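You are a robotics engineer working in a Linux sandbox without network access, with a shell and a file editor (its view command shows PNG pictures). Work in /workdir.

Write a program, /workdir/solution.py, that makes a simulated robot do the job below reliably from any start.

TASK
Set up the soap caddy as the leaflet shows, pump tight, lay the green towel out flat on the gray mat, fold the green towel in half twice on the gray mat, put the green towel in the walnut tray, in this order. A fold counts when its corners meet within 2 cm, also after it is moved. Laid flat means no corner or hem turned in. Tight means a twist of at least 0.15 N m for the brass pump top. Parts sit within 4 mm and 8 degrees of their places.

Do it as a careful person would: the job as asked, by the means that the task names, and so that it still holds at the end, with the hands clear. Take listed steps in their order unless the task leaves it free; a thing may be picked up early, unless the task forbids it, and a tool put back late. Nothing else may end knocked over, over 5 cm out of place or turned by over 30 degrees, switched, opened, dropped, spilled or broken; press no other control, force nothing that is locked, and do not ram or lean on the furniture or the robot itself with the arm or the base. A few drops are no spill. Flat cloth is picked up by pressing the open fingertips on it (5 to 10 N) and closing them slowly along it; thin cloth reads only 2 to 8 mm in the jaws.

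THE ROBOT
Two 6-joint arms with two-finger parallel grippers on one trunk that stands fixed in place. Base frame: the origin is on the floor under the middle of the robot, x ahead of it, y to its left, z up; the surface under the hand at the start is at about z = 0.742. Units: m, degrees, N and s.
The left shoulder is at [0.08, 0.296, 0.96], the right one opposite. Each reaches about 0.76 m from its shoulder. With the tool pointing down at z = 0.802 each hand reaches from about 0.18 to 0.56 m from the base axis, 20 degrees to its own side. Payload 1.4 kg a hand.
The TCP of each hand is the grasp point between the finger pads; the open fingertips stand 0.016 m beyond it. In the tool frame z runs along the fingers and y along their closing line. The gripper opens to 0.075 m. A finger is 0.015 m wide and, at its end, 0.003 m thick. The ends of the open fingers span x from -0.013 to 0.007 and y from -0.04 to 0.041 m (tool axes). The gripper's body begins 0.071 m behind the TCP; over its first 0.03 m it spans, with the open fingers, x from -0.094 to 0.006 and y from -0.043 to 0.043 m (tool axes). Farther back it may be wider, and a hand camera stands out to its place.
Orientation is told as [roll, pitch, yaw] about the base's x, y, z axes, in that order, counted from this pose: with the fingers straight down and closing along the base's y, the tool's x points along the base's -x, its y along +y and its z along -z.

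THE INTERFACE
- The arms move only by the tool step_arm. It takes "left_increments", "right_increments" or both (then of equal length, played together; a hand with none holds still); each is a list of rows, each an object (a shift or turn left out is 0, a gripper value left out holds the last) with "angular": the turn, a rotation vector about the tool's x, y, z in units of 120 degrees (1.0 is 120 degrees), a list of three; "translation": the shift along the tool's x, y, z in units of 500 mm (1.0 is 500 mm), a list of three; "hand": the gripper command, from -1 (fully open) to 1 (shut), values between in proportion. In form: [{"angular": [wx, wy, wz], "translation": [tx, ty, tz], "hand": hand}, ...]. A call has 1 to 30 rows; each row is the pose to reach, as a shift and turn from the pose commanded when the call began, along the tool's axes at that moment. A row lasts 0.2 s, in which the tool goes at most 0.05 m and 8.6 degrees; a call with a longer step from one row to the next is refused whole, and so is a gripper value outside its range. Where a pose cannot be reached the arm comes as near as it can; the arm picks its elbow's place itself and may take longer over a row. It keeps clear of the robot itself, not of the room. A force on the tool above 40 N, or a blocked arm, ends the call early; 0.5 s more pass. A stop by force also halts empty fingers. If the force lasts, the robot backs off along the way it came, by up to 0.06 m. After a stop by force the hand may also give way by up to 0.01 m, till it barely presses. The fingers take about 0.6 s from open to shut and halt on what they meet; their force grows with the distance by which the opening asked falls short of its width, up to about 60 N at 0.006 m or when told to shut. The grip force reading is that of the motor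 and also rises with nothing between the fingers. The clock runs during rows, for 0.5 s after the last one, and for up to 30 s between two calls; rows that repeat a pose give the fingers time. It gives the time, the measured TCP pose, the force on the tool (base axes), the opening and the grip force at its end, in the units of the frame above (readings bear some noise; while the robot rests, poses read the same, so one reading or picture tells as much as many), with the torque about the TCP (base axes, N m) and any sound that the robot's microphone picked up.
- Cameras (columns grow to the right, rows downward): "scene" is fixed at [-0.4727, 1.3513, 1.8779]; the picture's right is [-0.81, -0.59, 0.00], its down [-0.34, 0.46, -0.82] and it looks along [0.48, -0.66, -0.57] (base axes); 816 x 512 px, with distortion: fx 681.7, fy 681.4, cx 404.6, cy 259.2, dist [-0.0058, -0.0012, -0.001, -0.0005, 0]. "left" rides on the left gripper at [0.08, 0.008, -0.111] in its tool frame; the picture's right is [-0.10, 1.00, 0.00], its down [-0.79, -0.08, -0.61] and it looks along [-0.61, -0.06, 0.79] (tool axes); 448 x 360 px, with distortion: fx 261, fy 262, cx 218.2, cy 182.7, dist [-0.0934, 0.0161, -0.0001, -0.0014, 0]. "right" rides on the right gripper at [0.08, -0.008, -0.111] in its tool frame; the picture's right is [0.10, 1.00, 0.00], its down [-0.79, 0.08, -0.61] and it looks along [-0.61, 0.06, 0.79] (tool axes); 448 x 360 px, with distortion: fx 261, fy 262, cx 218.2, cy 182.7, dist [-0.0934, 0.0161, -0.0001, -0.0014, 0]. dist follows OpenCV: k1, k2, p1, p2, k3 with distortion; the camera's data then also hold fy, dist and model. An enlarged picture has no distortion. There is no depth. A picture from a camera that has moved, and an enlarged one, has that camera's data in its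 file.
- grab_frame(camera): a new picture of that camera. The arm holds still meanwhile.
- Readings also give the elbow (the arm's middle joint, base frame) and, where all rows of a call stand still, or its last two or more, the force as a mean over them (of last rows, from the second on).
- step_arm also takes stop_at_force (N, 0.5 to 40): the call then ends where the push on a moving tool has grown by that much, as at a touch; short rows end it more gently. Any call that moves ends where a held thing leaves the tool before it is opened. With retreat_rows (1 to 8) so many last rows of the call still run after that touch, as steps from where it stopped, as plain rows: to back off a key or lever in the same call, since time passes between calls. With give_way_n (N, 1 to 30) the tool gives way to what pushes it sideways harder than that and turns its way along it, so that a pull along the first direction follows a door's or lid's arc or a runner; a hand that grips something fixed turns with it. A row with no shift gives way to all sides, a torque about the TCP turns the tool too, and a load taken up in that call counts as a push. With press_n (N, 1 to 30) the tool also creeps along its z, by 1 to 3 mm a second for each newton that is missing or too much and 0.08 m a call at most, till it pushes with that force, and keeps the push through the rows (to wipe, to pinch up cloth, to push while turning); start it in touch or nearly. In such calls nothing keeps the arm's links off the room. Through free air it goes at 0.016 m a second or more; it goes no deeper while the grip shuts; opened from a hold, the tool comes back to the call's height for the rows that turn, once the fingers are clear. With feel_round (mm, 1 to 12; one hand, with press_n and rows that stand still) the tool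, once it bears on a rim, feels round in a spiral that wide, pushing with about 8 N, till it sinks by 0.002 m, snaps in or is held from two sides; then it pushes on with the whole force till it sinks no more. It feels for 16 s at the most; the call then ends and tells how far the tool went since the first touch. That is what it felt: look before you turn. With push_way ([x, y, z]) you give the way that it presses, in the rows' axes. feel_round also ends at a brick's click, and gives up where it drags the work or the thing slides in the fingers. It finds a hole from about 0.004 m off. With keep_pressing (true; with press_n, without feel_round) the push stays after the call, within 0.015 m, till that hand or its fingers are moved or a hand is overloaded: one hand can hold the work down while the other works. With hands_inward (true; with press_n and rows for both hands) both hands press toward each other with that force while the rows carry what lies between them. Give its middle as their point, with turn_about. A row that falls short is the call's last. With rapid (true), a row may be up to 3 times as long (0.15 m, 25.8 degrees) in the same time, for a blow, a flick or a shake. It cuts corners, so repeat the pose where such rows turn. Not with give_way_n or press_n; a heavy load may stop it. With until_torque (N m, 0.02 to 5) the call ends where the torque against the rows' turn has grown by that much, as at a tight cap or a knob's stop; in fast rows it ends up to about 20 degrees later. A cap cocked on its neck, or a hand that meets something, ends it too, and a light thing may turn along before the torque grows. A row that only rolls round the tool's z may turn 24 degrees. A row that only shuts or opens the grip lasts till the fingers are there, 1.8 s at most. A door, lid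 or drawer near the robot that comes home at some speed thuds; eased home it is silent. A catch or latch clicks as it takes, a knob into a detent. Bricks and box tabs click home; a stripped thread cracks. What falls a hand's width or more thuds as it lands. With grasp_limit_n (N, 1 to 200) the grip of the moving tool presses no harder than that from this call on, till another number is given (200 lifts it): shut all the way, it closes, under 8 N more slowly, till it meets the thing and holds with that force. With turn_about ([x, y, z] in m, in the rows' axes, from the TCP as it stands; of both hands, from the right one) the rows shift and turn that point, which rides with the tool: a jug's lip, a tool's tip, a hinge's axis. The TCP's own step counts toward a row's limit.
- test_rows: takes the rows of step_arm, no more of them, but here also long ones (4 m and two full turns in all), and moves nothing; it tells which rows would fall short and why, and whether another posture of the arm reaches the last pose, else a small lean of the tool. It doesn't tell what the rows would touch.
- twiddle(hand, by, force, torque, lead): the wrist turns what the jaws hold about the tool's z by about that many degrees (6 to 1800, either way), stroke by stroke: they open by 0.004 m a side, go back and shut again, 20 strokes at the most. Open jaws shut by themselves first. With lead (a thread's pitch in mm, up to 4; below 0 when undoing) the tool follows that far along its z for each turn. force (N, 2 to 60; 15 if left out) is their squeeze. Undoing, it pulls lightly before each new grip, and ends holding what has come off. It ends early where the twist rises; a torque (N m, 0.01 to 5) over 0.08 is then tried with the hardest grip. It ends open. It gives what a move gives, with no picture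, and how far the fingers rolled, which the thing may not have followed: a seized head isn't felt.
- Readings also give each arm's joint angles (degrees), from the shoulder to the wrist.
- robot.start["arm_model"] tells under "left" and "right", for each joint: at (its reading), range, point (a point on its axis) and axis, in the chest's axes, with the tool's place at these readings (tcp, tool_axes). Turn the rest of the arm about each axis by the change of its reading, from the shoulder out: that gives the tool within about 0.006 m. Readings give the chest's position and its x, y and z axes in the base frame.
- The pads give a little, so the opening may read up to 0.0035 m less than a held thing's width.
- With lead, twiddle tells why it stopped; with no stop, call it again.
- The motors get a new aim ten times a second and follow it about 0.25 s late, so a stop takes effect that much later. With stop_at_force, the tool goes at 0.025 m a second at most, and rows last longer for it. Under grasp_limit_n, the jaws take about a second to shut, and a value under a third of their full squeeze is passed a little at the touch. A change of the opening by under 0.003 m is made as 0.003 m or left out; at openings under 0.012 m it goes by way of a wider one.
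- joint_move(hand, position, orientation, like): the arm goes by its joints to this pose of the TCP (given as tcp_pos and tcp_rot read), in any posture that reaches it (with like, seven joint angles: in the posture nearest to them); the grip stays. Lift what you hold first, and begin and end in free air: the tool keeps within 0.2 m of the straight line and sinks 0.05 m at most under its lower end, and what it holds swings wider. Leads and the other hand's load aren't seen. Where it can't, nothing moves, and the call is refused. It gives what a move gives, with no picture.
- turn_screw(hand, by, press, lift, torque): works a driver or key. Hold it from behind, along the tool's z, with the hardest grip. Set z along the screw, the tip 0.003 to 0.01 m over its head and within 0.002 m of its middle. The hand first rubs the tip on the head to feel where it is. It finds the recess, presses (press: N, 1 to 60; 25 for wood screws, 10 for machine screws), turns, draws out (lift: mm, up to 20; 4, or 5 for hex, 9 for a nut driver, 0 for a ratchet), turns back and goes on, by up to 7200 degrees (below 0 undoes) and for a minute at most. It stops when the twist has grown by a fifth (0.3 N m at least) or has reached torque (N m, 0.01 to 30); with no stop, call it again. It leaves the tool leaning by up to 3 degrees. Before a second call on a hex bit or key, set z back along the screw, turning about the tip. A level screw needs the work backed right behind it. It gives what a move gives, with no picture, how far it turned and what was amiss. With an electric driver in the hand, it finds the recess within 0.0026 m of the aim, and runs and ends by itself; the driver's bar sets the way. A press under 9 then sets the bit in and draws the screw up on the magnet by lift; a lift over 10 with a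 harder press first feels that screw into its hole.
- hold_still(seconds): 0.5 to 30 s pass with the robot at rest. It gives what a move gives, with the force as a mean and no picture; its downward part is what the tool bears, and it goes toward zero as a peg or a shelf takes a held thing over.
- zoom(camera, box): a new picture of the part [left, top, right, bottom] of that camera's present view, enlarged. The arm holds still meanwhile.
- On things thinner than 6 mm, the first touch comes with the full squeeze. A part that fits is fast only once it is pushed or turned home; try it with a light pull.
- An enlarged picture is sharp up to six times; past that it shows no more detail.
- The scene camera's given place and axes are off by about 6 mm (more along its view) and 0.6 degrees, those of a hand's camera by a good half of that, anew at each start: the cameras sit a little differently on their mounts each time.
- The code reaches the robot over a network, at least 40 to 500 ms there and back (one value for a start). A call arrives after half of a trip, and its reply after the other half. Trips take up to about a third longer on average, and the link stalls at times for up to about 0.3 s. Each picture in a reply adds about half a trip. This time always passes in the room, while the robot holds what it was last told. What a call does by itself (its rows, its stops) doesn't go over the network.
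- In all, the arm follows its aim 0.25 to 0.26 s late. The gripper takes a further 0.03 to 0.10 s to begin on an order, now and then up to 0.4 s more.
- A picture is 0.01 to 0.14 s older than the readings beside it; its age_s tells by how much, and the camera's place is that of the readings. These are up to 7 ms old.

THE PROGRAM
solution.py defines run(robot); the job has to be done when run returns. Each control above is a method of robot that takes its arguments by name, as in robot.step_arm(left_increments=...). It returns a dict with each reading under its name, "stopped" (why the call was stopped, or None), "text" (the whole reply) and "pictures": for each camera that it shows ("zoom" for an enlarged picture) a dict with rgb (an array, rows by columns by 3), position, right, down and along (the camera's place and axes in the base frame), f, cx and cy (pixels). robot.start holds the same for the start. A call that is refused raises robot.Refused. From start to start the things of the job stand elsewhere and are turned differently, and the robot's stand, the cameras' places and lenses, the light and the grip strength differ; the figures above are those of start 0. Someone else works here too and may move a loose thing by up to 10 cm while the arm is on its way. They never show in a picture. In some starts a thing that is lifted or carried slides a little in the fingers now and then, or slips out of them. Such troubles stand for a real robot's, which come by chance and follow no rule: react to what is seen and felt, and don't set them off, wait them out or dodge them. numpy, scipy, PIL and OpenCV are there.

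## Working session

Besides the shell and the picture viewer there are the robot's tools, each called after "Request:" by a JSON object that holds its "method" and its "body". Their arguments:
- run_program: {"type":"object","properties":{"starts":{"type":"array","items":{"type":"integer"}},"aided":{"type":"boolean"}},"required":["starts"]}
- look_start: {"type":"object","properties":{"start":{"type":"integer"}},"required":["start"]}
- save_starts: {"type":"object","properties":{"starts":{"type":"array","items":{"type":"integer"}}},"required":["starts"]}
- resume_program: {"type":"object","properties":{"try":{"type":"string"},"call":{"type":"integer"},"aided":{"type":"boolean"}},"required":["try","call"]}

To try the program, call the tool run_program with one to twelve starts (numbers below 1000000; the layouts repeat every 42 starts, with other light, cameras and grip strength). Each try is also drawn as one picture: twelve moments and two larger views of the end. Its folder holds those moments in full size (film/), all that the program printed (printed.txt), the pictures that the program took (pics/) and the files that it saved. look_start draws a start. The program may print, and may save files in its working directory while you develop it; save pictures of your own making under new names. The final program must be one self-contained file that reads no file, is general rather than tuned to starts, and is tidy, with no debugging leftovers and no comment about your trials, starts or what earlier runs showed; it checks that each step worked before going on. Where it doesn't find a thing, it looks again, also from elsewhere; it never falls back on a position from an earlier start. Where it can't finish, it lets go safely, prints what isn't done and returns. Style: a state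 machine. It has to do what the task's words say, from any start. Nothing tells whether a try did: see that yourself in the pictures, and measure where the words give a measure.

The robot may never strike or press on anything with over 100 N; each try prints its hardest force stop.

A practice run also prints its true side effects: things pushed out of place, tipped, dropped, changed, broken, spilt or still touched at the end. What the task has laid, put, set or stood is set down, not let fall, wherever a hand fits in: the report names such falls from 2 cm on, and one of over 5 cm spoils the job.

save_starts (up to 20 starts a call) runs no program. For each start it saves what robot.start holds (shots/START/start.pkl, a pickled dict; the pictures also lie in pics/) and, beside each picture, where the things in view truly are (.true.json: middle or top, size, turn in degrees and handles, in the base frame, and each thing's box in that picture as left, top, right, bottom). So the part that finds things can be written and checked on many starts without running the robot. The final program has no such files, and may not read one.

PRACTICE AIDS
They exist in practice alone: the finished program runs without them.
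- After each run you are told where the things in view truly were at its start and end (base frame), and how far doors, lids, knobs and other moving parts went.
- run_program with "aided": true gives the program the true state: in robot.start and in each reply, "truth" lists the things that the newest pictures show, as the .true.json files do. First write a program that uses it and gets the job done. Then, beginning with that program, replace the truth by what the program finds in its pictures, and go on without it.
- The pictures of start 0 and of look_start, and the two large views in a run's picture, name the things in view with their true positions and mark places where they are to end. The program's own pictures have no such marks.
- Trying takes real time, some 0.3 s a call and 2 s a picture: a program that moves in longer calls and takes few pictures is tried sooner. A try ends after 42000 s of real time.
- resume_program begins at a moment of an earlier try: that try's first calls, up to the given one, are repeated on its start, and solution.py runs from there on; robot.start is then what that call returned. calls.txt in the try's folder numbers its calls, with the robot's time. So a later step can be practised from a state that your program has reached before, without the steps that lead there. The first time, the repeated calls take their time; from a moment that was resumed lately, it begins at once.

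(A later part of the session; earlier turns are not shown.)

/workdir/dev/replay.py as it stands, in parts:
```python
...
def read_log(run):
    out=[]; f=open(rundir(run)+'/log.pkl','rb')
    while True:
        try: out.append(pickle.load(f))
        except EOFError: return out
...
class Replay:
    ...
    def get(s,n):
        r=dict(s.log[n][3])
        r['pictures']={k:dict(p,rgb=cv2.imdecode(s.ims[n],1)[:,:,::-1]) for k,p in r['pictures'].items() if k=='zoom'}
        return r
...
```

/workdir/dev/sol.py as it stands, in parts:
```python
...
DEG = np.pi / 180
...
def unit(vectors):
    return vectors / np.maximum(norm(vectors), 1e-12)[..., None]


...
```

View /workdir/dev/a.png

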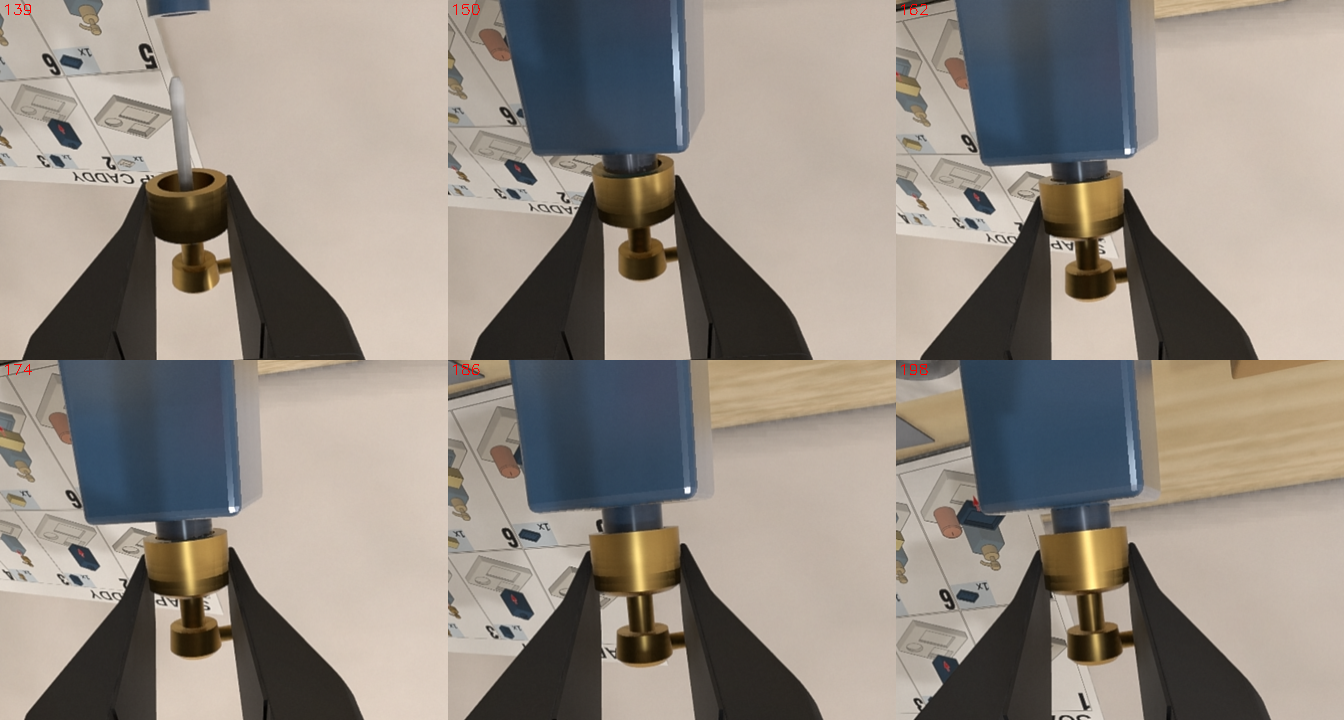

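```bash
cd /workdir/dev; cat > in2.py <<'E'
from replay import *
import re
for d in sorted(glob.glob('/workdir/runs/0[5-9]*')):
    run=os.path.basename(d)
    if run<sys.argv[1] or not os.path.exists(d+'/out.txt'): continue
    s=open(d+'/out.txt').read(); st=[(int(m.group(2)),m.group(1)) for m in re.finditer(r'== (.*?) call (\d+)',s)]
    if 'seat the pump' not in s or 'plan pump' not in s: continue
    L={e[0]:e for e in read_log(run)}
    T=lambda n,k:next((t for t in L[n][3].get('truth') or [] if t['name'].endswith(k)),None)
    hs=[x for blk in re.split(r'\n?== ',s) if blk.startswith('seat the pump') for x in re.findall(r'down \[\s*\S+\s+\S+\s+([-\d.]+)\s*\]',blk)]
    out=[]; el=None; taps=0
    for (a,l),(b,_) in zip(st,st[1:]):
        if l!='seat the pump': continue
        for n in range(a+2,b+1):
            if L[n][1]=='zoom' and L[n-1][1]=='zoom' and L[n-2][1]!='zoom' and L[n-2][2]['left_increments'][-1]['hand']>.99:
                p,bo=T(n-2,'top'),T(n-2,'bottle')
                if not p or not bo: out.append('?'); continue
                if p['foot_top_z'][0]>.83: out.append('|'); continue
                eye=np.array(L[n][3]['pictures']['zoom']['position']); ray=np.array(p['centre'])-eye; el=np.arcsin(unit(ray)[2])/DEG
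                out.append('%s%d/%d>%s'%('*'*(bo['centre'][2]>.7945),round(p['foot_top_z'][0]*1e3-797.5),p.get('tilt',0),hs[taps] if taps<len(hs) else '')); taps+=1
    if el is not None: print(run[:3],run[9:],'el%.0f'%el,' '.join(out))
E
python in2.py 057 | cut -c1-260
```

```text
057 11 el-67 | 6/1>4.3 8/0>3.9 *6/1>0.8
057 2 el-63 | 6/1>3.5 8/1>3.4 8/1>-0.7
057 21 el-66 | 8/1>0.1
057 45 el-65 | 8/1>-0.8
057 48 el21 | 8/0>-1.4
057 50 el-63 | *16/4>-1.2 8/6>-2.3
057 51 el-76 | 6/1>1.3 8/2>4.7 8/1>4.4 6/1>0.8
057 52 el-68 | 6/1>3.8 6/1>4.3 6/1>0.
057 54 el-53 | 8/2>2. 8/2>1.9 10/2>1.4 12/2>-1.4 8/1>2.2 8/0>2. 10/0>2. 8/0>2.1 10/0>1.7 10/0>-1.6
057 61 el-64 | 10/1>3.1 8/1>-1.7
057 64 el-71 | 8/1>4.5 8/0>4. 8/1>3.9 8/0>4.2 6/0>4.1 10/1>-0.
057 79 el-66 | 8/1>2.4 10/1>2.4 10/1>2.1 8/1>2.2 10/1>2.3 12/1>3.4 6/2>3. 8/1>2.5 8/2>1.1 *8/0>1.5 10/1>-1.
064 252 el14 | 10/2>-1.8
064 253 el-71 | 8/1>3.3 8/1>1.8 10/1>-0.9
064 256 el-72 | 10/0>3.4 8/0>3.9 6/1>-0.8
064 257 el10 | 10/0>3.1 8/0>-1.3
064 259 el20 | 8/1>3.9 8/0>-0.9
064 265 el-68 | 8/1>-0.4
064 266 el17 | 8/0>-1.3
064 269 el-64 | 6/2>-2.3
064 271 el-64 | 10/1>2.9 8/1>3.3 8/1>4.9 6/2>5.1 6/2>4.7 4/2>3.6 6/2>5.7 4/3>6.2 4/2>6.7 4/3>6.9 4/3>7.9 4/5>8.2 | 8/1>-2.2
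064 272 el-70 | 8/1>-1.1
064 275 el-54 | 10/0>1.5 12/1>2.5 8/1>2. 12/1>2.3 8/1>1.8 8/1>-2.
064 289 el-66 | 6/2>1.7 8/1>-1.1
066 296 el-60 | 8/0>2.4 10/0>2.3 8/0>2.8 8/0>1.8 10/0>1. 10/0>-2.3
066 297 el-67 | 8/1>2.2 8/0>1.9 8/1>-2.4
066 300 el21 | 12/0>1.8 12/0>-2.8
066 302 el-71 | 10/1>-2.2
066 303 el-75 | 8/0>4.1 8/0>4. 6/1>-0.2
066 304 el-67 | 10/1>-0.4
066 305 el-67 | 8/3>2.8 8/2>3.1 6/2>0.4
066 306 el-60 | 10/1>1.2 10/2>1.8 10/2>1.6 8/2>2.1 10/2>-1.5
066 309 el-68 | 10/0>3.3 12/0>-0.3
066 310 el-69 | 6/1>4.8 6/1>1.1 10/2>0.8 *8/0>1.5 12/2>4.9 6/1>5. 8/1>5.5 8/1>5.2 8/0>4.8 6/1>1.2
066 312 el-68 | 6/1>1.2 *6/1>0.9 *6/0>1.3 *8/1>1.2 *6/0>0.4
066 313 el-65 | 8/2>0.3
077 328 el-67 | 8/1>3.9 8/1>4.2 6/1>3.5 8/0>3.8 8/0>4. 8/0>4.1 6/0>4.6 6/1>3.9 8/1>5.4 8/1>3.5 6/2>4.8 6/2>5.1 *10/3>0.9
077 329 el-68 | 8/1>3.3 8/1>0.3
077 330 el-65 | 6/0>0.1
077 332 el12 | 10/1>-1.1
077 333 el-65 | 6/1>3.6 8/1>3.9 6/1>3.9 6/0>4.1 6/0>0.1
077 339 el-65 | 8/3>-0.9
077 355 el-64 | 10/1>2.4 12/1>-1.4
077 357 el-65 | 8/1>3.4 8/1>-1.1
077 358 el-72 | 6/1>3.7 10/1>3.1 8/1>-0.2
077 361 el-63 | 8/1>-0.7
077 366 el-50 | 8/2>2.6 10/2>2. 10/0>0.6 10/1>-0.4
077 368 el26 | 8/2>
081 41 el-65 | 8/1>1.5 10/2>1.2 12/2>1.1 10/2>0.7 10/2>-1.3
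081 415 el-66 | 8/1>3.3 8/1>-0.8
081 420 el-70 | 8/1>3.3 6/1>3.7 8/1>3.6 6/2>3.8 6/2>1.8 10/2>3.9 8/2>4.8 8/3>1.9 10/3>4.3 *6/3>2.2 6/3>2.6 6/3>1.8 *6/4>3.7 *8/4>4.5 *6/4>4.4 *6/3>4.6 | 10/0>-0.5
081 427 el21 | 10/1>2.7 10/0>2.9 12/0>3.3 10/1>3.3 8/1>2.7 10/1>-1.1
081 441 el-66 | 8/1>-0.8
081 454 el-69 | 6/1>3.9 6/2>4.6 6/2>4.5 8/1>4.8 8/1>5. 8/1>1.
084 455 el-67 | 10/1>-1.5
084 456 el20 | 10/1>-2.2
```

```bash
cd /workdir/dev; cat > in3.py <<'E'
from replay import *
import re
for d in sorted(glob.glob('/workdir/runs/0[5-9]*')):
    run=os.path.basename(d)
    if run<sys.argv[1] or not os.path.exists(d+'/out.txt'): continue
    s=open(d+'/out.txt').read(); st=[(int(m.group(2)),m.group(1)) for m in re.finditer(r'== (.*?) call (\d+)',s)]
    if 'seat the pump' not in s or 'plan pump' not in s: continue
    L={e[0]:e for e in read_log(run)}
    T=lambda n,k:next((t for t in L[n][3].get('truth') or [] if t['name'].endswith(k)),None)
    hs=[x for blk in re.split(r'\n?== ',s) if blk.startswith('seat the pump') for x in re.findall(r'down \[\s*\S+\s+\S+\s+([-\d.]+)\s*\]',blk)]
    out=[]; taps=0; z0=None
    for (a,l),(b,_) in zip(st,st[1:]):
        if l!='seat the pump': continue
        for n in range(a+2,b+1):
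            if L[n][1]=='zoom' and L[n-1][1]=='zoom' and L[n-2][1]!='zoom' and L[n-2][2]['left_increments'][-1]['hand']>.99:
                p=T(n-2,'top')
                if not p or p['foot_top_z'][0]>.83: continue
                ks=[]
                for k in range(n+1,b+1):
                    if L[k][1]=='zoom' or L[k][2]['left_increments'][-1]['hand']<.99: break
                    ks.append(k)
                if not ks or taps>=len(hs): continue
                k=min(ks,key=lambda k:L[k][3]['left_tcp_pos'][2]); z=L[k][3]['left_tcp_pos'][2]*1e3; z0=z0 or z-float(hs[taps]); q=T(k,'top')
                out.append('%d:%s/%.1f'%(round(q['centre'][2]*1e3-838),hs[taps],z-z0)); taps+=1
    if taps>2: print(run[:3],run[9:],' '.join(out))
E
python in3.py 057 | cut -c1-260
```

```text
057 11 3:4.3/4.3 0:3.9/1.9 1:0.8/1.8
057 2 5:3.5/3.5 5:3.4/3.1 0:-0.7/-1.0
057 51 0:1.3/1.3 5:4.7/4.9 4:4.4/4.8 1:0.8/1.1
057 52 4:3.8/3.8 4:4.3/4.2 0:0./-0.0
057 54 5:2./2.0 5:1.9/2.2 5:1.4/2.3 3:-1.4/-0.1 4:2.2/-6.5 5:2./-6.6 4:2./-6.6 5:2.1/-6.3 5:1.7/-6.6 1:-1.6/-10.3
057 64 5:4.5/4.5 5:4./4.4 3:3.9/3.7 5:4.2/4.4 1:4.1/2.2 0:-0./0.3
057 79 5:2.4/2.4 5:2.4/2.1 5:2.1/2.1 5:2.2/2.0 5:2.3/2.0 5:3.4/2.3 5:3./2.4 5:2.5/2.1 1:1.1/-0.2 3:1.5/0.9 0:-1./-1.8
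064 253 5:3.3/3.3 3:1.8/2.0 0:-0.9/-0.8
064 256 5:3.4/3.4 5:3.9/3.3 1:-0.8/-0.4
064 271 5:2.9/2.9 5:3.3/3.0 5:4.9/4.1 6:5.1/3.9 5:4.7/3.3 3:3.6/2.1 5:5.7/2.8 5:6.2/2.6 5:6.7/2.8 6:6.9/2.2 6:7.9/2.7 6:8.2/2.1 -3:-2.2/-3.4
064 275 4:1.5/1.5 4:2.5/1.6 4:2./1.9 5:2.3/1.9 4:1.8/1.7 0:-2./-2.1
066 296 5:2.4/2.4 5:2.3/2.0 5:2.8/3.1 5:1.8/2.5 3:1./0.8 0:-2.3/-1.5
066 297 4:2.2/2.2 4:1.9/1.8 0:-2.4/-1.9
066 303 5:4.1/4.1 5:4./4.0 0:-0.2/0.1
066 305 5:2.8/2.8 5:3.1/3.9 2:0.4/0.3
066 306 5:1.2/1.2 5:1.8/1.5 5:1.6/1.6 6:2.1/1.5 1:-1.5/-2.3
066 310 3:4.8/4.8 0:1.1/1.5 0:0.8/1.8 1:1.5/2.1 5:4.9/5.3 5:5./5.7 5:5.5/6.0 4:5.2/5.3 2:4.8/3.6 0:1.2/1.7
066 312 0:1.2/1.2 1:0.9/1.2 1:1.3/1.7 0:1.2/1.5 0:0.4/1.1
077 328 5:3.9/3.9 5:4.2/4.1 4:3.5/3.5 5:3.8/3.9 5:4./3.9 4:4.1/3.8 5:4.6/3.9 5:3.9/3.7 5:5.4/4.2 3:3.5/2.4 5:4.8/4.3 5:5.1/4.2 1:0.9/0.3
077 333 5:3.6/3.6 2:3.9/2.5 5:3.9/3.8 3:4.1/2.5 0:0.1/-0.4
077 358 2:3.7/3.7 4:3.1/4.8 1:-0.2/1.2
077 366 4:2.6/2.6 5:2./2.6 5:0.6/2.2 3:-0.4/0.2
081 41 5:1.5/1.5 5:1.2/1.3 5:1.1/1.1 5:0.7/1.3 3:-1.3/-0.4
081 420 5:3.3/3.3 5:3.7/3.2 5:3.6/3.3 5:3.8/3.3 3:1.8/1.4 5:3.9/3.3 6:4.8/4.1 3:1.9/1.4 5:4.3/3.2 3:2.2/1.5 3:2.6/1.5 3:1.8/1.1 5:3.7/3.0 6:4.5/3.6 6:4.4/3.6 6:4.6/4.0 0:-0.5/0.6
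081 427 3:2.7/2.7 4:2.9/3.3 3:3.3/3.7 2:3.3/2.3 4:2.7/3.5 0:-1.1/-0.1
081 454 5:3.9/3.9 5:4.6/3.3 4:4.5/3.3 4:4.8/3.3 3:5./2.4 1:1./-0.5
```

```bash
cd /workdir; cmp solution.py dev/final_085.py && echo same; diff -r dev/src dev/src_085 && echo srcsame; wc -l solution.py dev/src/*
```

```text
same
srcsame
  2665 solution.py
   236 dev/src/10_geometry.py
   246 dev/src/20_things.py
   473 dev/src/30_vision.py
   316 dev/src/40_motion.py
   226 dev/src/50_scout.py
   419 dev/src/60_parts.py
   313 dev/src/70_cloth.py
   287 dev/src/80_towel.py
   191 dev/src/90_job.py
  5372 total
```

```bash
cd /workdir/dev; cat src/60_parts.py
```

```text
# ---------------------------------------------------------------- handling the parts

PAD = np.array([-0.001, 0.0, 0.009])
IDLE_TORQUE, TIGHT = 0.1, 0.295
LIGHT_PUSH = 3.0
SPOUT = np.array([[0.018, 0, 0.04], [0.024, 0, 0.04], [0.03, 0, 0.04], [0.032, 0, 0.035]])
HOLDS = {'bottle': [(range(0, 360, 90), 0.050, (0.050, 0.062))],
         'candle': [(range(0, 360, 30), 0.042, (0.030, 0.040))],
         'dish': [((90, 270), 0.056, (0.015, 0.017, 0.019))],
         'soap': [((90, 270), 0.040, (0.018, 0.020, 0.022)), ((0, 180), 0.060, (0.018, 0.020, 0.022))],
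         'pump': [(range(0, 360, 12), 0.030, (0.010, 0.014))]}
SEATS = {'bottle': ('caddy', BOTTLE_POCKET, 0.014, 90),
         'pump': ('bottle', (BOTTLE_HEIGHT + TUBE_LENGTH) * UP, BOTTLE_HEIGHT + TUBE_LENGTH - THREAD_START, 15),
         'candle': ('caddy', CANDLE_POCKET, 0.008, 30),
         'dish': ('caddy', DISH_POCKET, 0.006, 180),
         'soap': ('dish', 0.018 * UP, 0.010, 180)}


def spout_room(grips, widths):
    """How far the pump's spout stays from the fingers, for tool poses in the pump's frame."""
    x, y, z = np.moveaxis(apply(inverse(grips), SPOUT), -1, 0)
    inside = np.asarray(widths)[..., None] / 2 + 0.001 - np.abs(y)
    return np.max([x - 0.006, z - FINGERTIP, (z - x - 0.024) * 0.7, inside], 0).min(-1) - 0.003


def shortfall(value, least, plenty):
    """A cost that is nothing at plenty, rises to 4 toward the least, and is endless below it."""
    return np.where(value < least, np.inf, 4 * np.clip((plenty - value) / (plenty - least), 0, 1) ** 2)


class Grips:
    """The ways to hold a part: tool poses in its own frame, widths between the jaws, and costs.

    The pump's collar can also be taken by its two ends, which serves to fetch it from a tight place.
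    """

    def __init__(self, thing):
        kinds, self.has_sides = [], not thing.own_solids[0].is_round
        for yaws, width, heights in HOLDS[thing.name]:
            offsets = (0, -0.012, 0.012) if thing.name == 'dish' else (0,)
            yaw, tilt, height, offset = grid(np.array(yaws) * DEG, np.arange(-150, 151, 6) * DEG, heights, offsets)
            poses = hand_pose(np.stack([0 * offset, offset, height], -1), yaw, tilt) @ shift(-PAD)
            costs = (height - heights[0]) / np.ptp(heights) + 30 * np.abs(offset) + (width > 0.058)
            kinds.append((poses, np.full(len(poses), width), costs))
        if thing.name == 'pump':
            ends = np.array([hand_pose(0.01 * UP, np.arange(0, 360, 10) * DEG, 0, way * np.pi / 2) for way in (-1, 1)])
            kinds.append((np.vstack(ends) @ shift([0, 0, -FINGERTIP - 0.005]), np.full(72, 0.02), np.full(72, 2.0)))
        self.poses, self.widths, self.costs = (np.concatenate(column) for column in zip(*kinds))
        if thing.name == 'pump':
            self.costs += shortfall(spout_room(self.poses, self.widths), 0.001, 0.008)

    def askew(self):
        """These grips turned off square with the part's sides: less firm, but they fit where the others do not."""
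        skews = np.array([[-26], [-18], [-10], [10], [18], [26]]) * DEG
        slants = np.abs(skews) * self.has_sides
        widths = self.widths / np.cos(slants) + 0.018 * np.tan(slants)
        costs = np.where(widths < OPEN - 0.008, self.costs + 8 * slants, np.inf)
        poses = np.vstack(turn('z', skews) @ self.poses)
        return SimpleNamespace(poses=poses, widths=widths.ravel(), costs=costs.ravel())


class Seat:
    """Where a part belongs in another thing: the poses that count, how deep it goes in, and how deep past a rim."""

    def __init__(self, things, name):
        base, mouth, self.depth, period = SEATS[name]
        self.part, self.base = things[name], things[base]
        self.rim = self.depth - TUBE_LENGTH * (name == 'pump')
        self.own_poses = shift(mouth - self.depth * UP) @ turn('z', np.arange(0, 360, period) * DEG)

    def poses(self):
        return self.base.pose @ self.own_poses

    def is_near(self):
        return self.part.pose is not None and norm(self.part.pose[:3, 3] - self.poses()[0, :3, 3]) < 0.015

    def is_entered(self):
        """Whether the part is the pump and has its tube in the bottle."""
        return self.rim < self.depth and self.is_near()

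    def assume_filled(self, number):
        self.part.base, self.part.pose_on_base = self.base, self.own_poses[number]
        self.part.pose = self.poses()[number]

    def is_filled(self):
        """Whether the part, as last seen, sits in its seat. If so it goes with its base from now on.

        A part that was felt to go all the way into a pocket cannot be far aside, whatever the pictures say.
        """
        part = self.part
        pose = min(self.poses(), key=lambda pose: norm(between(pose, part.pose)[1]))
        offset, vector = between(pose, part.pose)
        if part.name == 'pump':
            offset[2] -= np.clip(offset[2], THREAD_END - THREAD_START, 0)
        if part.name in ('pump', 'candle'):
            vector[2] = 0
        aside = 0.007 if part.base and part.name != 'pump' else 0.003
        filled = norm(offset[:2]) < aside and abs(offset[2]) < 0.003 and norm(vector) < 4 * DEG
        if part.base: print(' filled', filled, offset * 1e3, vector / DEG)  # DEV
        if filled and part.name != 'pump':
            part.pose = nudged(pose, np.clip(offset, -0.0005, 0.0005), np.clip(vector, -DEG, DEG) * UP)
        part.base, part.pose_on_base = self.base if filled else None, inverse(self.base.pose) @ part.pose
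        return filled


class Fitter:
    """Takes up the parts with the left hand and puts them in their seats."""

    def __init__(self, body, scout):
        self.body, self.scout, self.arm, self.things = body, scout, body.left, body.things

    def effort(self, thing, pose, grips):
        """For each grip, the cost of holding the thing so at this pose, and of coming down to it."""
        arm, costs = self.arm, np.full(len(grips.costs), np.inf)
        tools = pose @ grips.poses
        some = np.nonzero(np.isfinite(grips.costs) & (tools[:, 2, 2] < -0.15) & (np.abs(tools[:, 2, 1]) < 0.4))[0]
        joints = np.stack([arm.solve(raised(tools[some], height)) for height in (0, 0.025, 0.06)], 1)
        reach = shortfall(leeway(joints).min(1), 2 * DEG, 10 * DEG) / 2
        obstacles = self.body.obstacles(arm, thing)
        for width in np.unique(grips.widths):
            these = np.isfinite(reach) & (grips.widths[some] == width)
            room = arm.room(joints[these], obstacles, finger_points(width + 0.008)).min(1)
            slant = np.arccos(-tools[some[these], 2, 2].clip(-1, 1))
            costs[some[these]] = (reach[these] + shortfall(room, 0.0005, 0.008) + 0.6 * slant ** 2
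                                  + 0.6 * joints[these, 0, 4] ** 2 + 0.1 * joints[these, 0, 5] ** 2)
        return costs

    def stopovers(self, thing):
        """Poses on the mat in which a part can be put down, to be taken up with another grip."""
        attitude = turn('x', np.pi / 2 * (thing.pose[2, 2] < -0.5))
        if thing.name == 'pump':
            attitude = max((lying for lying, _ in attitudes(thing, True)), key=lambda a: a[2] @ thing.pose[2])
        spots = apply(self.things['mat'].pose, [(0, y, 0.03) for y in (0.07, -0.06)])
        spots[:, 0] += np.clip(0.36 - spots[:, 0], -0.08, 0.08)
        spot = spots[gap(spots[:, None], 0.0, self.body.solids(thing), 0.08).argmax()]
        return shift(spot * [1, 1, 0]) @ turn('z', np.arange(0, 360, 15) * DEG) @ thing.resting(attitude, MAT_TOP)

    def plan_stopover(self, thing, grips, setting):
        """The cost, the grip's number and the pose of the best stopover, given each grip's cost at the end."""
        taking, plans = grips.costs + self.effort(thing, thing.pose, grips), []
        for pose in self.stopovers(thing):
            there = self.effort(thing, pose, grips)
            first, second = taking + there, grips.costs + there + setting
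            plans.append((first.min() + second.min(), first.argmin(), pose))
        return min(plans, key=lambda plan: plan[0])

    def plan(self, seat):
        """The grip, its width, the number of the seat's pose to use, and the pose of a stopover if one is needed."""
        thing, grips = seat.part, Grips(seat.part)
        taking = grips.costs + self.effort(thing, thing.pose, grips)
        setting = np.array([self.effort(thing, pose, grips) + seat.is_entered() * 9 * norm(between(pose, thing.pose)[1])
                            for pose in seat.poses()])
        number, grip = np.unravel_index((taking + setting).argmin(), setting.shape)
        cost, stopover = taking[grip] + setting[number, grip], None
        if not cost < taking.min() + setting.min() + 5:
            detour = self.plan_stopover(thing, grips, setting.min(0))
            if detour[0] + 1 < cost:
                cost, grip, stopover = detour
        if not np.isfinite(cost):
            grips = grips.askew()
            cost, grip, stopover = self.plan_stopover(thing, grips, 0.0)
        if not np.isfinite(cost):
            raise Setback(f'no way to take the {thing.name}')
        print('plan', thing.name, round(cost, 1), grip, stopover is None)  # DEV
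        return grips.poses[grip], grips.widths[grip], number, stopover

    def take(self, thing, grip, width, lift=0.03):
        body, arm = self.body, self.arm
        descent = arm.solve(raised(thing.pose @ grip, np.array([0.004, 0.025])))
        rooms = {extra: arm.room(descent, body.obstacles(arm, thing), finger_points(width + extra)).min()
                 for extra in np.arange(0.008, min(0.031 if width > 0.025 else 0.011, OPEN - width), 0.002)}
        arm.opening = width + max(rooms, key=lambda extra: min(extra / 2, rooms[extra]) + extra / 100)
        body.travel(arm, raised(thing.pose @ grip, 0.06))
        for height in (0.035, 0.0):
            views = [body.picture(arm, thing.centre(), 0.16)]
            if not self.scout.confirm(views, thing) and self.scout.is_gone(views, thing):
                raise Setback(f'the {thing.name} has moved')
            goal = raised(thing.pose @ grip, height)
            if not body.glide(arm, goal, pace=0.01):
                raise Setback(f'the hand met something over the {thing.name}')
            body.settle(arm, goal, 0.001, 2)
        body.set_jaws([arm], 0.0, 45 if thing.name == 'pump' else 25)
        print(' grip', arm.width, end='')  # DEV
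        if not -0.005 < arm.width - width < 0.003:
            raise Setback(f'the jaws missed the {thing.name}')
        for seat in (Seat(self.things, name) for name in SEATS):
            if seat.base is thing and seat.is_near():
                seat.part.base, seat.part.pose_on_base = thing, inverse(thing.pose) @ seat.part.pose
                seat.part.pose = None
        self.lift(thing, grip, lift)

    def lift(self, thing, grip, height):
        """Lifts a gripped part; one that slides far in the jaws meanwhile is put straight back before it falls."""
        body, arm, resting, tool = self.body, self.arm, thing.pose, self.arm.pose()
        arm.held, arm.grasp = thing, inverse(grip)
        arm.grasp[[0, 2], 3] += (inverse(tool) @ resting @ grip)[[0, 2], 3]
        body.rise(arm, height)
        self.check_hold()
        if norm(apply(arm.grasp @ grip, PAD) - PAD) > 0.016:
            body.glide(arm, tool, pace=0.004, stop_at_force=12)
            self.let_go()
            thing.pose = resting
            raise Setback(f'the {thing.name} slid in the jaws and was put back')

    def take_bearings(self, anchor):
        """Corrects where the hand is taken to be, by an anchor and the things that stand around it."""
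        arm, view = self.arm, self.body.picture(self.arm)
        poses = {thing: thing.pose for thing in self.scout.scenery
                 if thing.pose is not None and thing not in (anchor, arm.held) and thing.name != 'leaflet'}
        loose = dict.fromkeys(poses, firmness([0.001, 0.001, 0.0001, 0.001, 0.001, 0.01]))
        if anchor.base:
            loose[anchor.base] = firmness([0.0002, 0.0002, 0.0001, 0.001, 0.001, 0.002])
        Fit([view], loose, [anchor], self.scout.scenery).run((6, 3, 2))
        for thing, pose in poses.items():
            thing.pose = pose
        arm.slack = view.slack
        arm.carry_along()
        print(' B', round(evidence([view], anchor, anchor.pose, self.body.solids(anchor))[0], 2), round(norm(arm.slack) * 1e3), end='')  # DEV

    def find_slid(self, view, freedom):
        """The pose of the held part, and the evidence, if it has swung and slid: a little, or else far down."""
        thing, pad, plane = self.arm.held, view.tool @ shift(PAD), view.tool[:3, (0, 2)].T
        swung, tries = pad @ turn('y', np.arange(-40, 41, 4) * DEG) @ inverse(pad) @ thing.pose, []
        for sunk, span in ((0, 0.012), (0.015, 0.018)):
            poses = shift(-sunk * plane[:, 2] @ plane) @ swung
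            start = best_pose([view], thing, poses, self.body.solids(thing), span, span / 12, plane)[0]
            tries.append(self.scout.refit([view], thing, start, freedom, (7, 4, 2)))
        little, far = tries
        return far if far[1] > little[1] + 0.05 else little

    def check_hold(self):
        """Looks how the part sits in the jaws, in which it may have slid."""
        arm, thing = self.arm, self.arm.held
        if arm.width < 0.012:
            self.body.lose(arm)
        view, solids = self.body.picture(arm, thing.centre(), 0.13), self.body.solids(thing)
        spread = inverse(firmness([0.0004, 0.0002, 0.0004, 0.003, 0.01, 0.003], view.tool[:3, :3]))
        if thing.name == 'pump':
            spread[3:, 3:] += np.outer(thing.pose[:3, 2], thing.pose[:3, 2]) * 0.05 ** 2
            self.scout.find_spout([view], 16)
        pose, score = self.scout.refit([view], thing, thing.pose, inverse(spread), (7, 4, 2))
        if score < 0.5:
            slid, better = self.find_slid(view, inverse(spread) / 10)
            if better > score + 0.15:
                print(' SLID', round(score, 2), end='')  # DEV
                pose, score = slid, better
        print(' H', round(score, 2), np.concatenate(between(arm.grasp, inverse(view.tool) @ pose))[[0, 2, 4]] * 1e3, end='')  # DEV
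        arm.grasp = inverse(view.tool) @ pose
        arm.carry_along()

    def bring(self, pose, settle=True):
        """Moves the held part straight to a pose, unless it has slid so far that the hand would not fit there."""
        arm, tool = self.arm, pose @ inverse(self.arm.grasp)
        room = arm.room(arm.solve(tool), self.body.obstacles(arm), finger_points(arm.width))
        print(' r%.0f' % (room * 1e3), end='')  # DEV
        if room < (-0.002 if settle else -0.007):
            raise Setback(f'the {arm.held.name} has slid in the jaws')
        if not self.body.glide(arm, tool, pace=0.01 if settle else 0.004):
            raise Setback(f'the {arm.held.name} met something')
        if settle:
            self.body.settle(arm, tool)

    def insert(self, seat, goal):
        """Lowers the held part into its seat; where it stands on the rim, lifts it and tries a little aside."""
        arm, part = self.arm, seat.part
        if not seat.is_entered():
            self.body.travel(arm, raised(goal, seat.depth + 0.02) @ inverse(arm.grasp), pace=0.03)
            self.take_bearings(seat.base)
            self.check_hold()
            self.bring(raised(goal, seat.depth + 0.005))
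        heights = []
        for count in range(16):
            aside, rim = shift(heading(2.4 * count) * 0.0004 * count ** 0.5) @ goal, max([seat.rim] + heights[-1:])
            self.bring(raised(aside, rim + 0.004))
            self.take_bearings(seat.base)
            self.check_hold()
            self.bring(raised(aside, rim + 0.003))
            self.bring(raised(aside, -0.003), settle=False)
            on_rim = np.median([height for height in heights if height < 2.5 * seat.rim][-5:] or [0.0])
            heights.append(part.pose[2, 3] - goal[2, 3])
            print(' down', between(goal, part.pose)[0] * 1e3)  # DEV
            if heights[-1] < max(seat.rim - 0.001, on_rim) - 0.6 * seat.rim:
                return
        raise Setback(f'the {part.name} does not go in')

    def put_down(self, pose):
        arm, thing = self.arm, self.arm.held
        self.body.travel(arm, raised(pose, 0.025) @ inverse(arm.grasp), pace=0.03)
        self.check_hold()
        self.bring(raised(pose, -0.002), settle=False)
        self.let_go()
        thing.pose = pose

    def let_go(self):
        """Opens the jaws and lifts them; round an upright pump they open wide enough to pass its spout."""
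        body, arm = self.body, self.arm
        wide = arm.held.name == 'pump' and arm.held.pose[2, 2] > 0.9
        arm.held = None
        body.set_jaws([arm], OPEN if wide else min(OPEN, arm.width + 0.01))
        body.rise(arm)

    def set_aside(self):
        """Puts down on the mat what the hand still holds."""
        arm, poses = self.arm, self.stopovers(self.arm.held)
        grip = SimpleNamespace(poses=inverse(arm.grasp)[None], widths=np.array([arm.width]), costs=np.zeros(1))
        self.put_down(poses[np.argmin([self.effort(arm.held, pose, grip) for pose in poses])])

    def clear_the_way(self):
        """Fetches the pump to the mat first where the seated bottle would bar the way to it."""
        bottle, pump = self.things['bottle'], self.things['pump']
        if pump.pose is None or norm(pump.centre() - ARM_BASE['left']) > 0.6:
            self.scout.inspect(self.arm, pump)
            grips, costs = Grips(pump), []
            for bottle.pose in (Seat(self.things, 'bottle').poses()[0], bottle.pose):
                costs.append((grips.costs + self.effort(pump, pump.pose, grips)).min())
            if costs[0] > costs[1] + 2:
                _, grip, stopover = self.plan_stopover(pump, grips, 0.0)
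                self.take(pump, grips.poses[grip], grips.widths[grip])
                self.put_down(stopover)

    def is_seated(self, name):
        self.scout.inspect(self.arm, self.things[name])
        return Seat(self.things, name).is_filled()

    def place(self, name):
        """Puts a part in its seat, by way of a stopover if need be, until it is seen to sit there."""
        seat = Seat(self.things, name)
        for _ in range(5):
            if self.is_seated(name):
                return
            grip, width, number, stopover = self.plan(seat)
            self.take(seat.part, grip, width, 0.001 if seat.is_entered() else 0.03)
            if stopover is None:
                self.insert(seat, seat.poses()[number])
                self.let_go()
                seat.assume_filled(number)
            else:
                self.put_down(stopover)
        raise Setback(f'the {name} does not sit in its place')

    def plan_stroke(self):
        """Tool poses for the longest clockwise turn of the pump's collar, following the thread down.

        The fingertips keep well above the bottle's shoulder: rubbing on it would feel like a tight thread.
        """
        arm, pump = self.arm, self.things['pump']
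        hold = pump.pose[:3, 3] + 0.012 * UP
        hold[2] = max(hold[2], pump.base.pose[2, 3] + BOTTLE_SHOULDER + 0.0185)
        yaws, best = arm.outward(hold) + np.arange(126, -127, -3) * DEG, []
        for tilt in np.arange(8, 29, 4) * DEG:
            poses = hand_pose(hold, yaws, tilt) @ shift(-PAD)
            joints = np.array([arm.solve(poses), arm.solve(raised(poses, 0.048))])
            room = arm.room(joints, self.body.obstacles(arm, pump, pump.base), finger_points(0.05))
            free = (leeway(joints[0]) > DEG) & (leeway(joints[1], JOINT_RESERVE) > DEG) & (room > 0.008).all(0)
            for first in np.nonzero(spout_room(inverse(pump.pose) @ poses, 0.03) > 0.004)[0]:
                length = np.append(free[first:first + 66], False).argmin()
                if length > len(best) + 2:
                    best = poses[first:first + length]
        if len(best) < 10:
            raise Setback('no way to turn the pump')
        return raised(best, -np.arange(len(best)) * THREAD_PITCH * 3 / 360)

    def twist(self, stroke):
        """Turns the gripped pump along a stroke, in bits that shorten as it resists; tells whether it is tight.

        The thread sets the hand's height; the hand only keeps bearing on it lightly.
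        """
        body, arm, pump = self.body, self.arm, self.things['pump']
        torque = IDLE_TORQUE
        while len(stroke):
            bit, stroke = np.split(stroke, [int(np.clip(2 + (TIGHT - torque) / 0.028, 2, 9))])
            sink = 0.001 * np.clip(1 - body.reply['left_contact_force'][2] / LIGHT_PUSH, -1, 1)
            bit, before = raised(bit, arm.pose()[2, 3] - sink - bit[0, 2, 3]), hand_yaw(arm)
            ran = body.follow({arm: bit}, twist=6 * DEG, until_torque=0.25)
            angle, torque = wrap(before - hand_yaw(arm)), body.reply['left_wrist_torque'][2]
            pump.pose = nudged(pump.pose, -angle / (2 * np.pi) * THREAD_PITCH * UP, -angle * UP)
            pump.pose_on_base = inverse(pump.base.pose) @ pump.pose
            if torque > TIGHT or not ran:
                return torque > TIGHT or 'torque' in (body.reply['stopped'] or '')
        return False

    def poise_over_pump(self):
        """Brings the open hand over the pump; tells whether it shows in its place."""
        body, arm, pump = self.body, self.arm, self.things['pump']
        arm.opening = 0.046
        body.travel(arm, raised(self.plan_stroke()[0], 0.048))
        return self.scout.confirm([body.picture(arm, pump.centre(), 0.14)], pump)

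    def stroke(self, squeeze):
        """Grips the pump from above and turns it; tells whether it is tight."""
        body, arm, stroke = self.body, self.arm, self.plan_stroke()
        body.travel(arm, raised(stroke[0], 0.048), margin=0.005)
        body.glide(arm, stroke[0], pace=0.012)
        body.settle(arm, stroke[0], 0.001)
        body.set_jaws([arm], 0.0, squeeze)
        tight = self.twist(stroke)
        body.set_jaws([arm], OPEN)
        body.rise(arm)
        return tight

    def tighten(self):
        """Screws the pump down until it resists with the tight torque; tells whether it then sits low and straight.

        Where it resists but still looks a little high, it is tried again with a new grip.
        """
        highest = THREAD_END + 0.0004
        for count in range(14):
            in_place = self.poise_over_pump()
            tight = in_place and self.stroke(38 if count < 9 else 48)
            if tight or not in_place or count % 7 == 6:
                if not self.is_seated('pump'):
                    return False
                print('height', self.things['pump'].pose_on_base[2, 3])  # DEV
                if tight and self.things['pump'].pose_on_base[2, 3] < highest:
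                    return True
                highest = min(highest + 0.0015 * tight, THREAD_END + 0.003)
        raise Setback('the pump is not tight')
```

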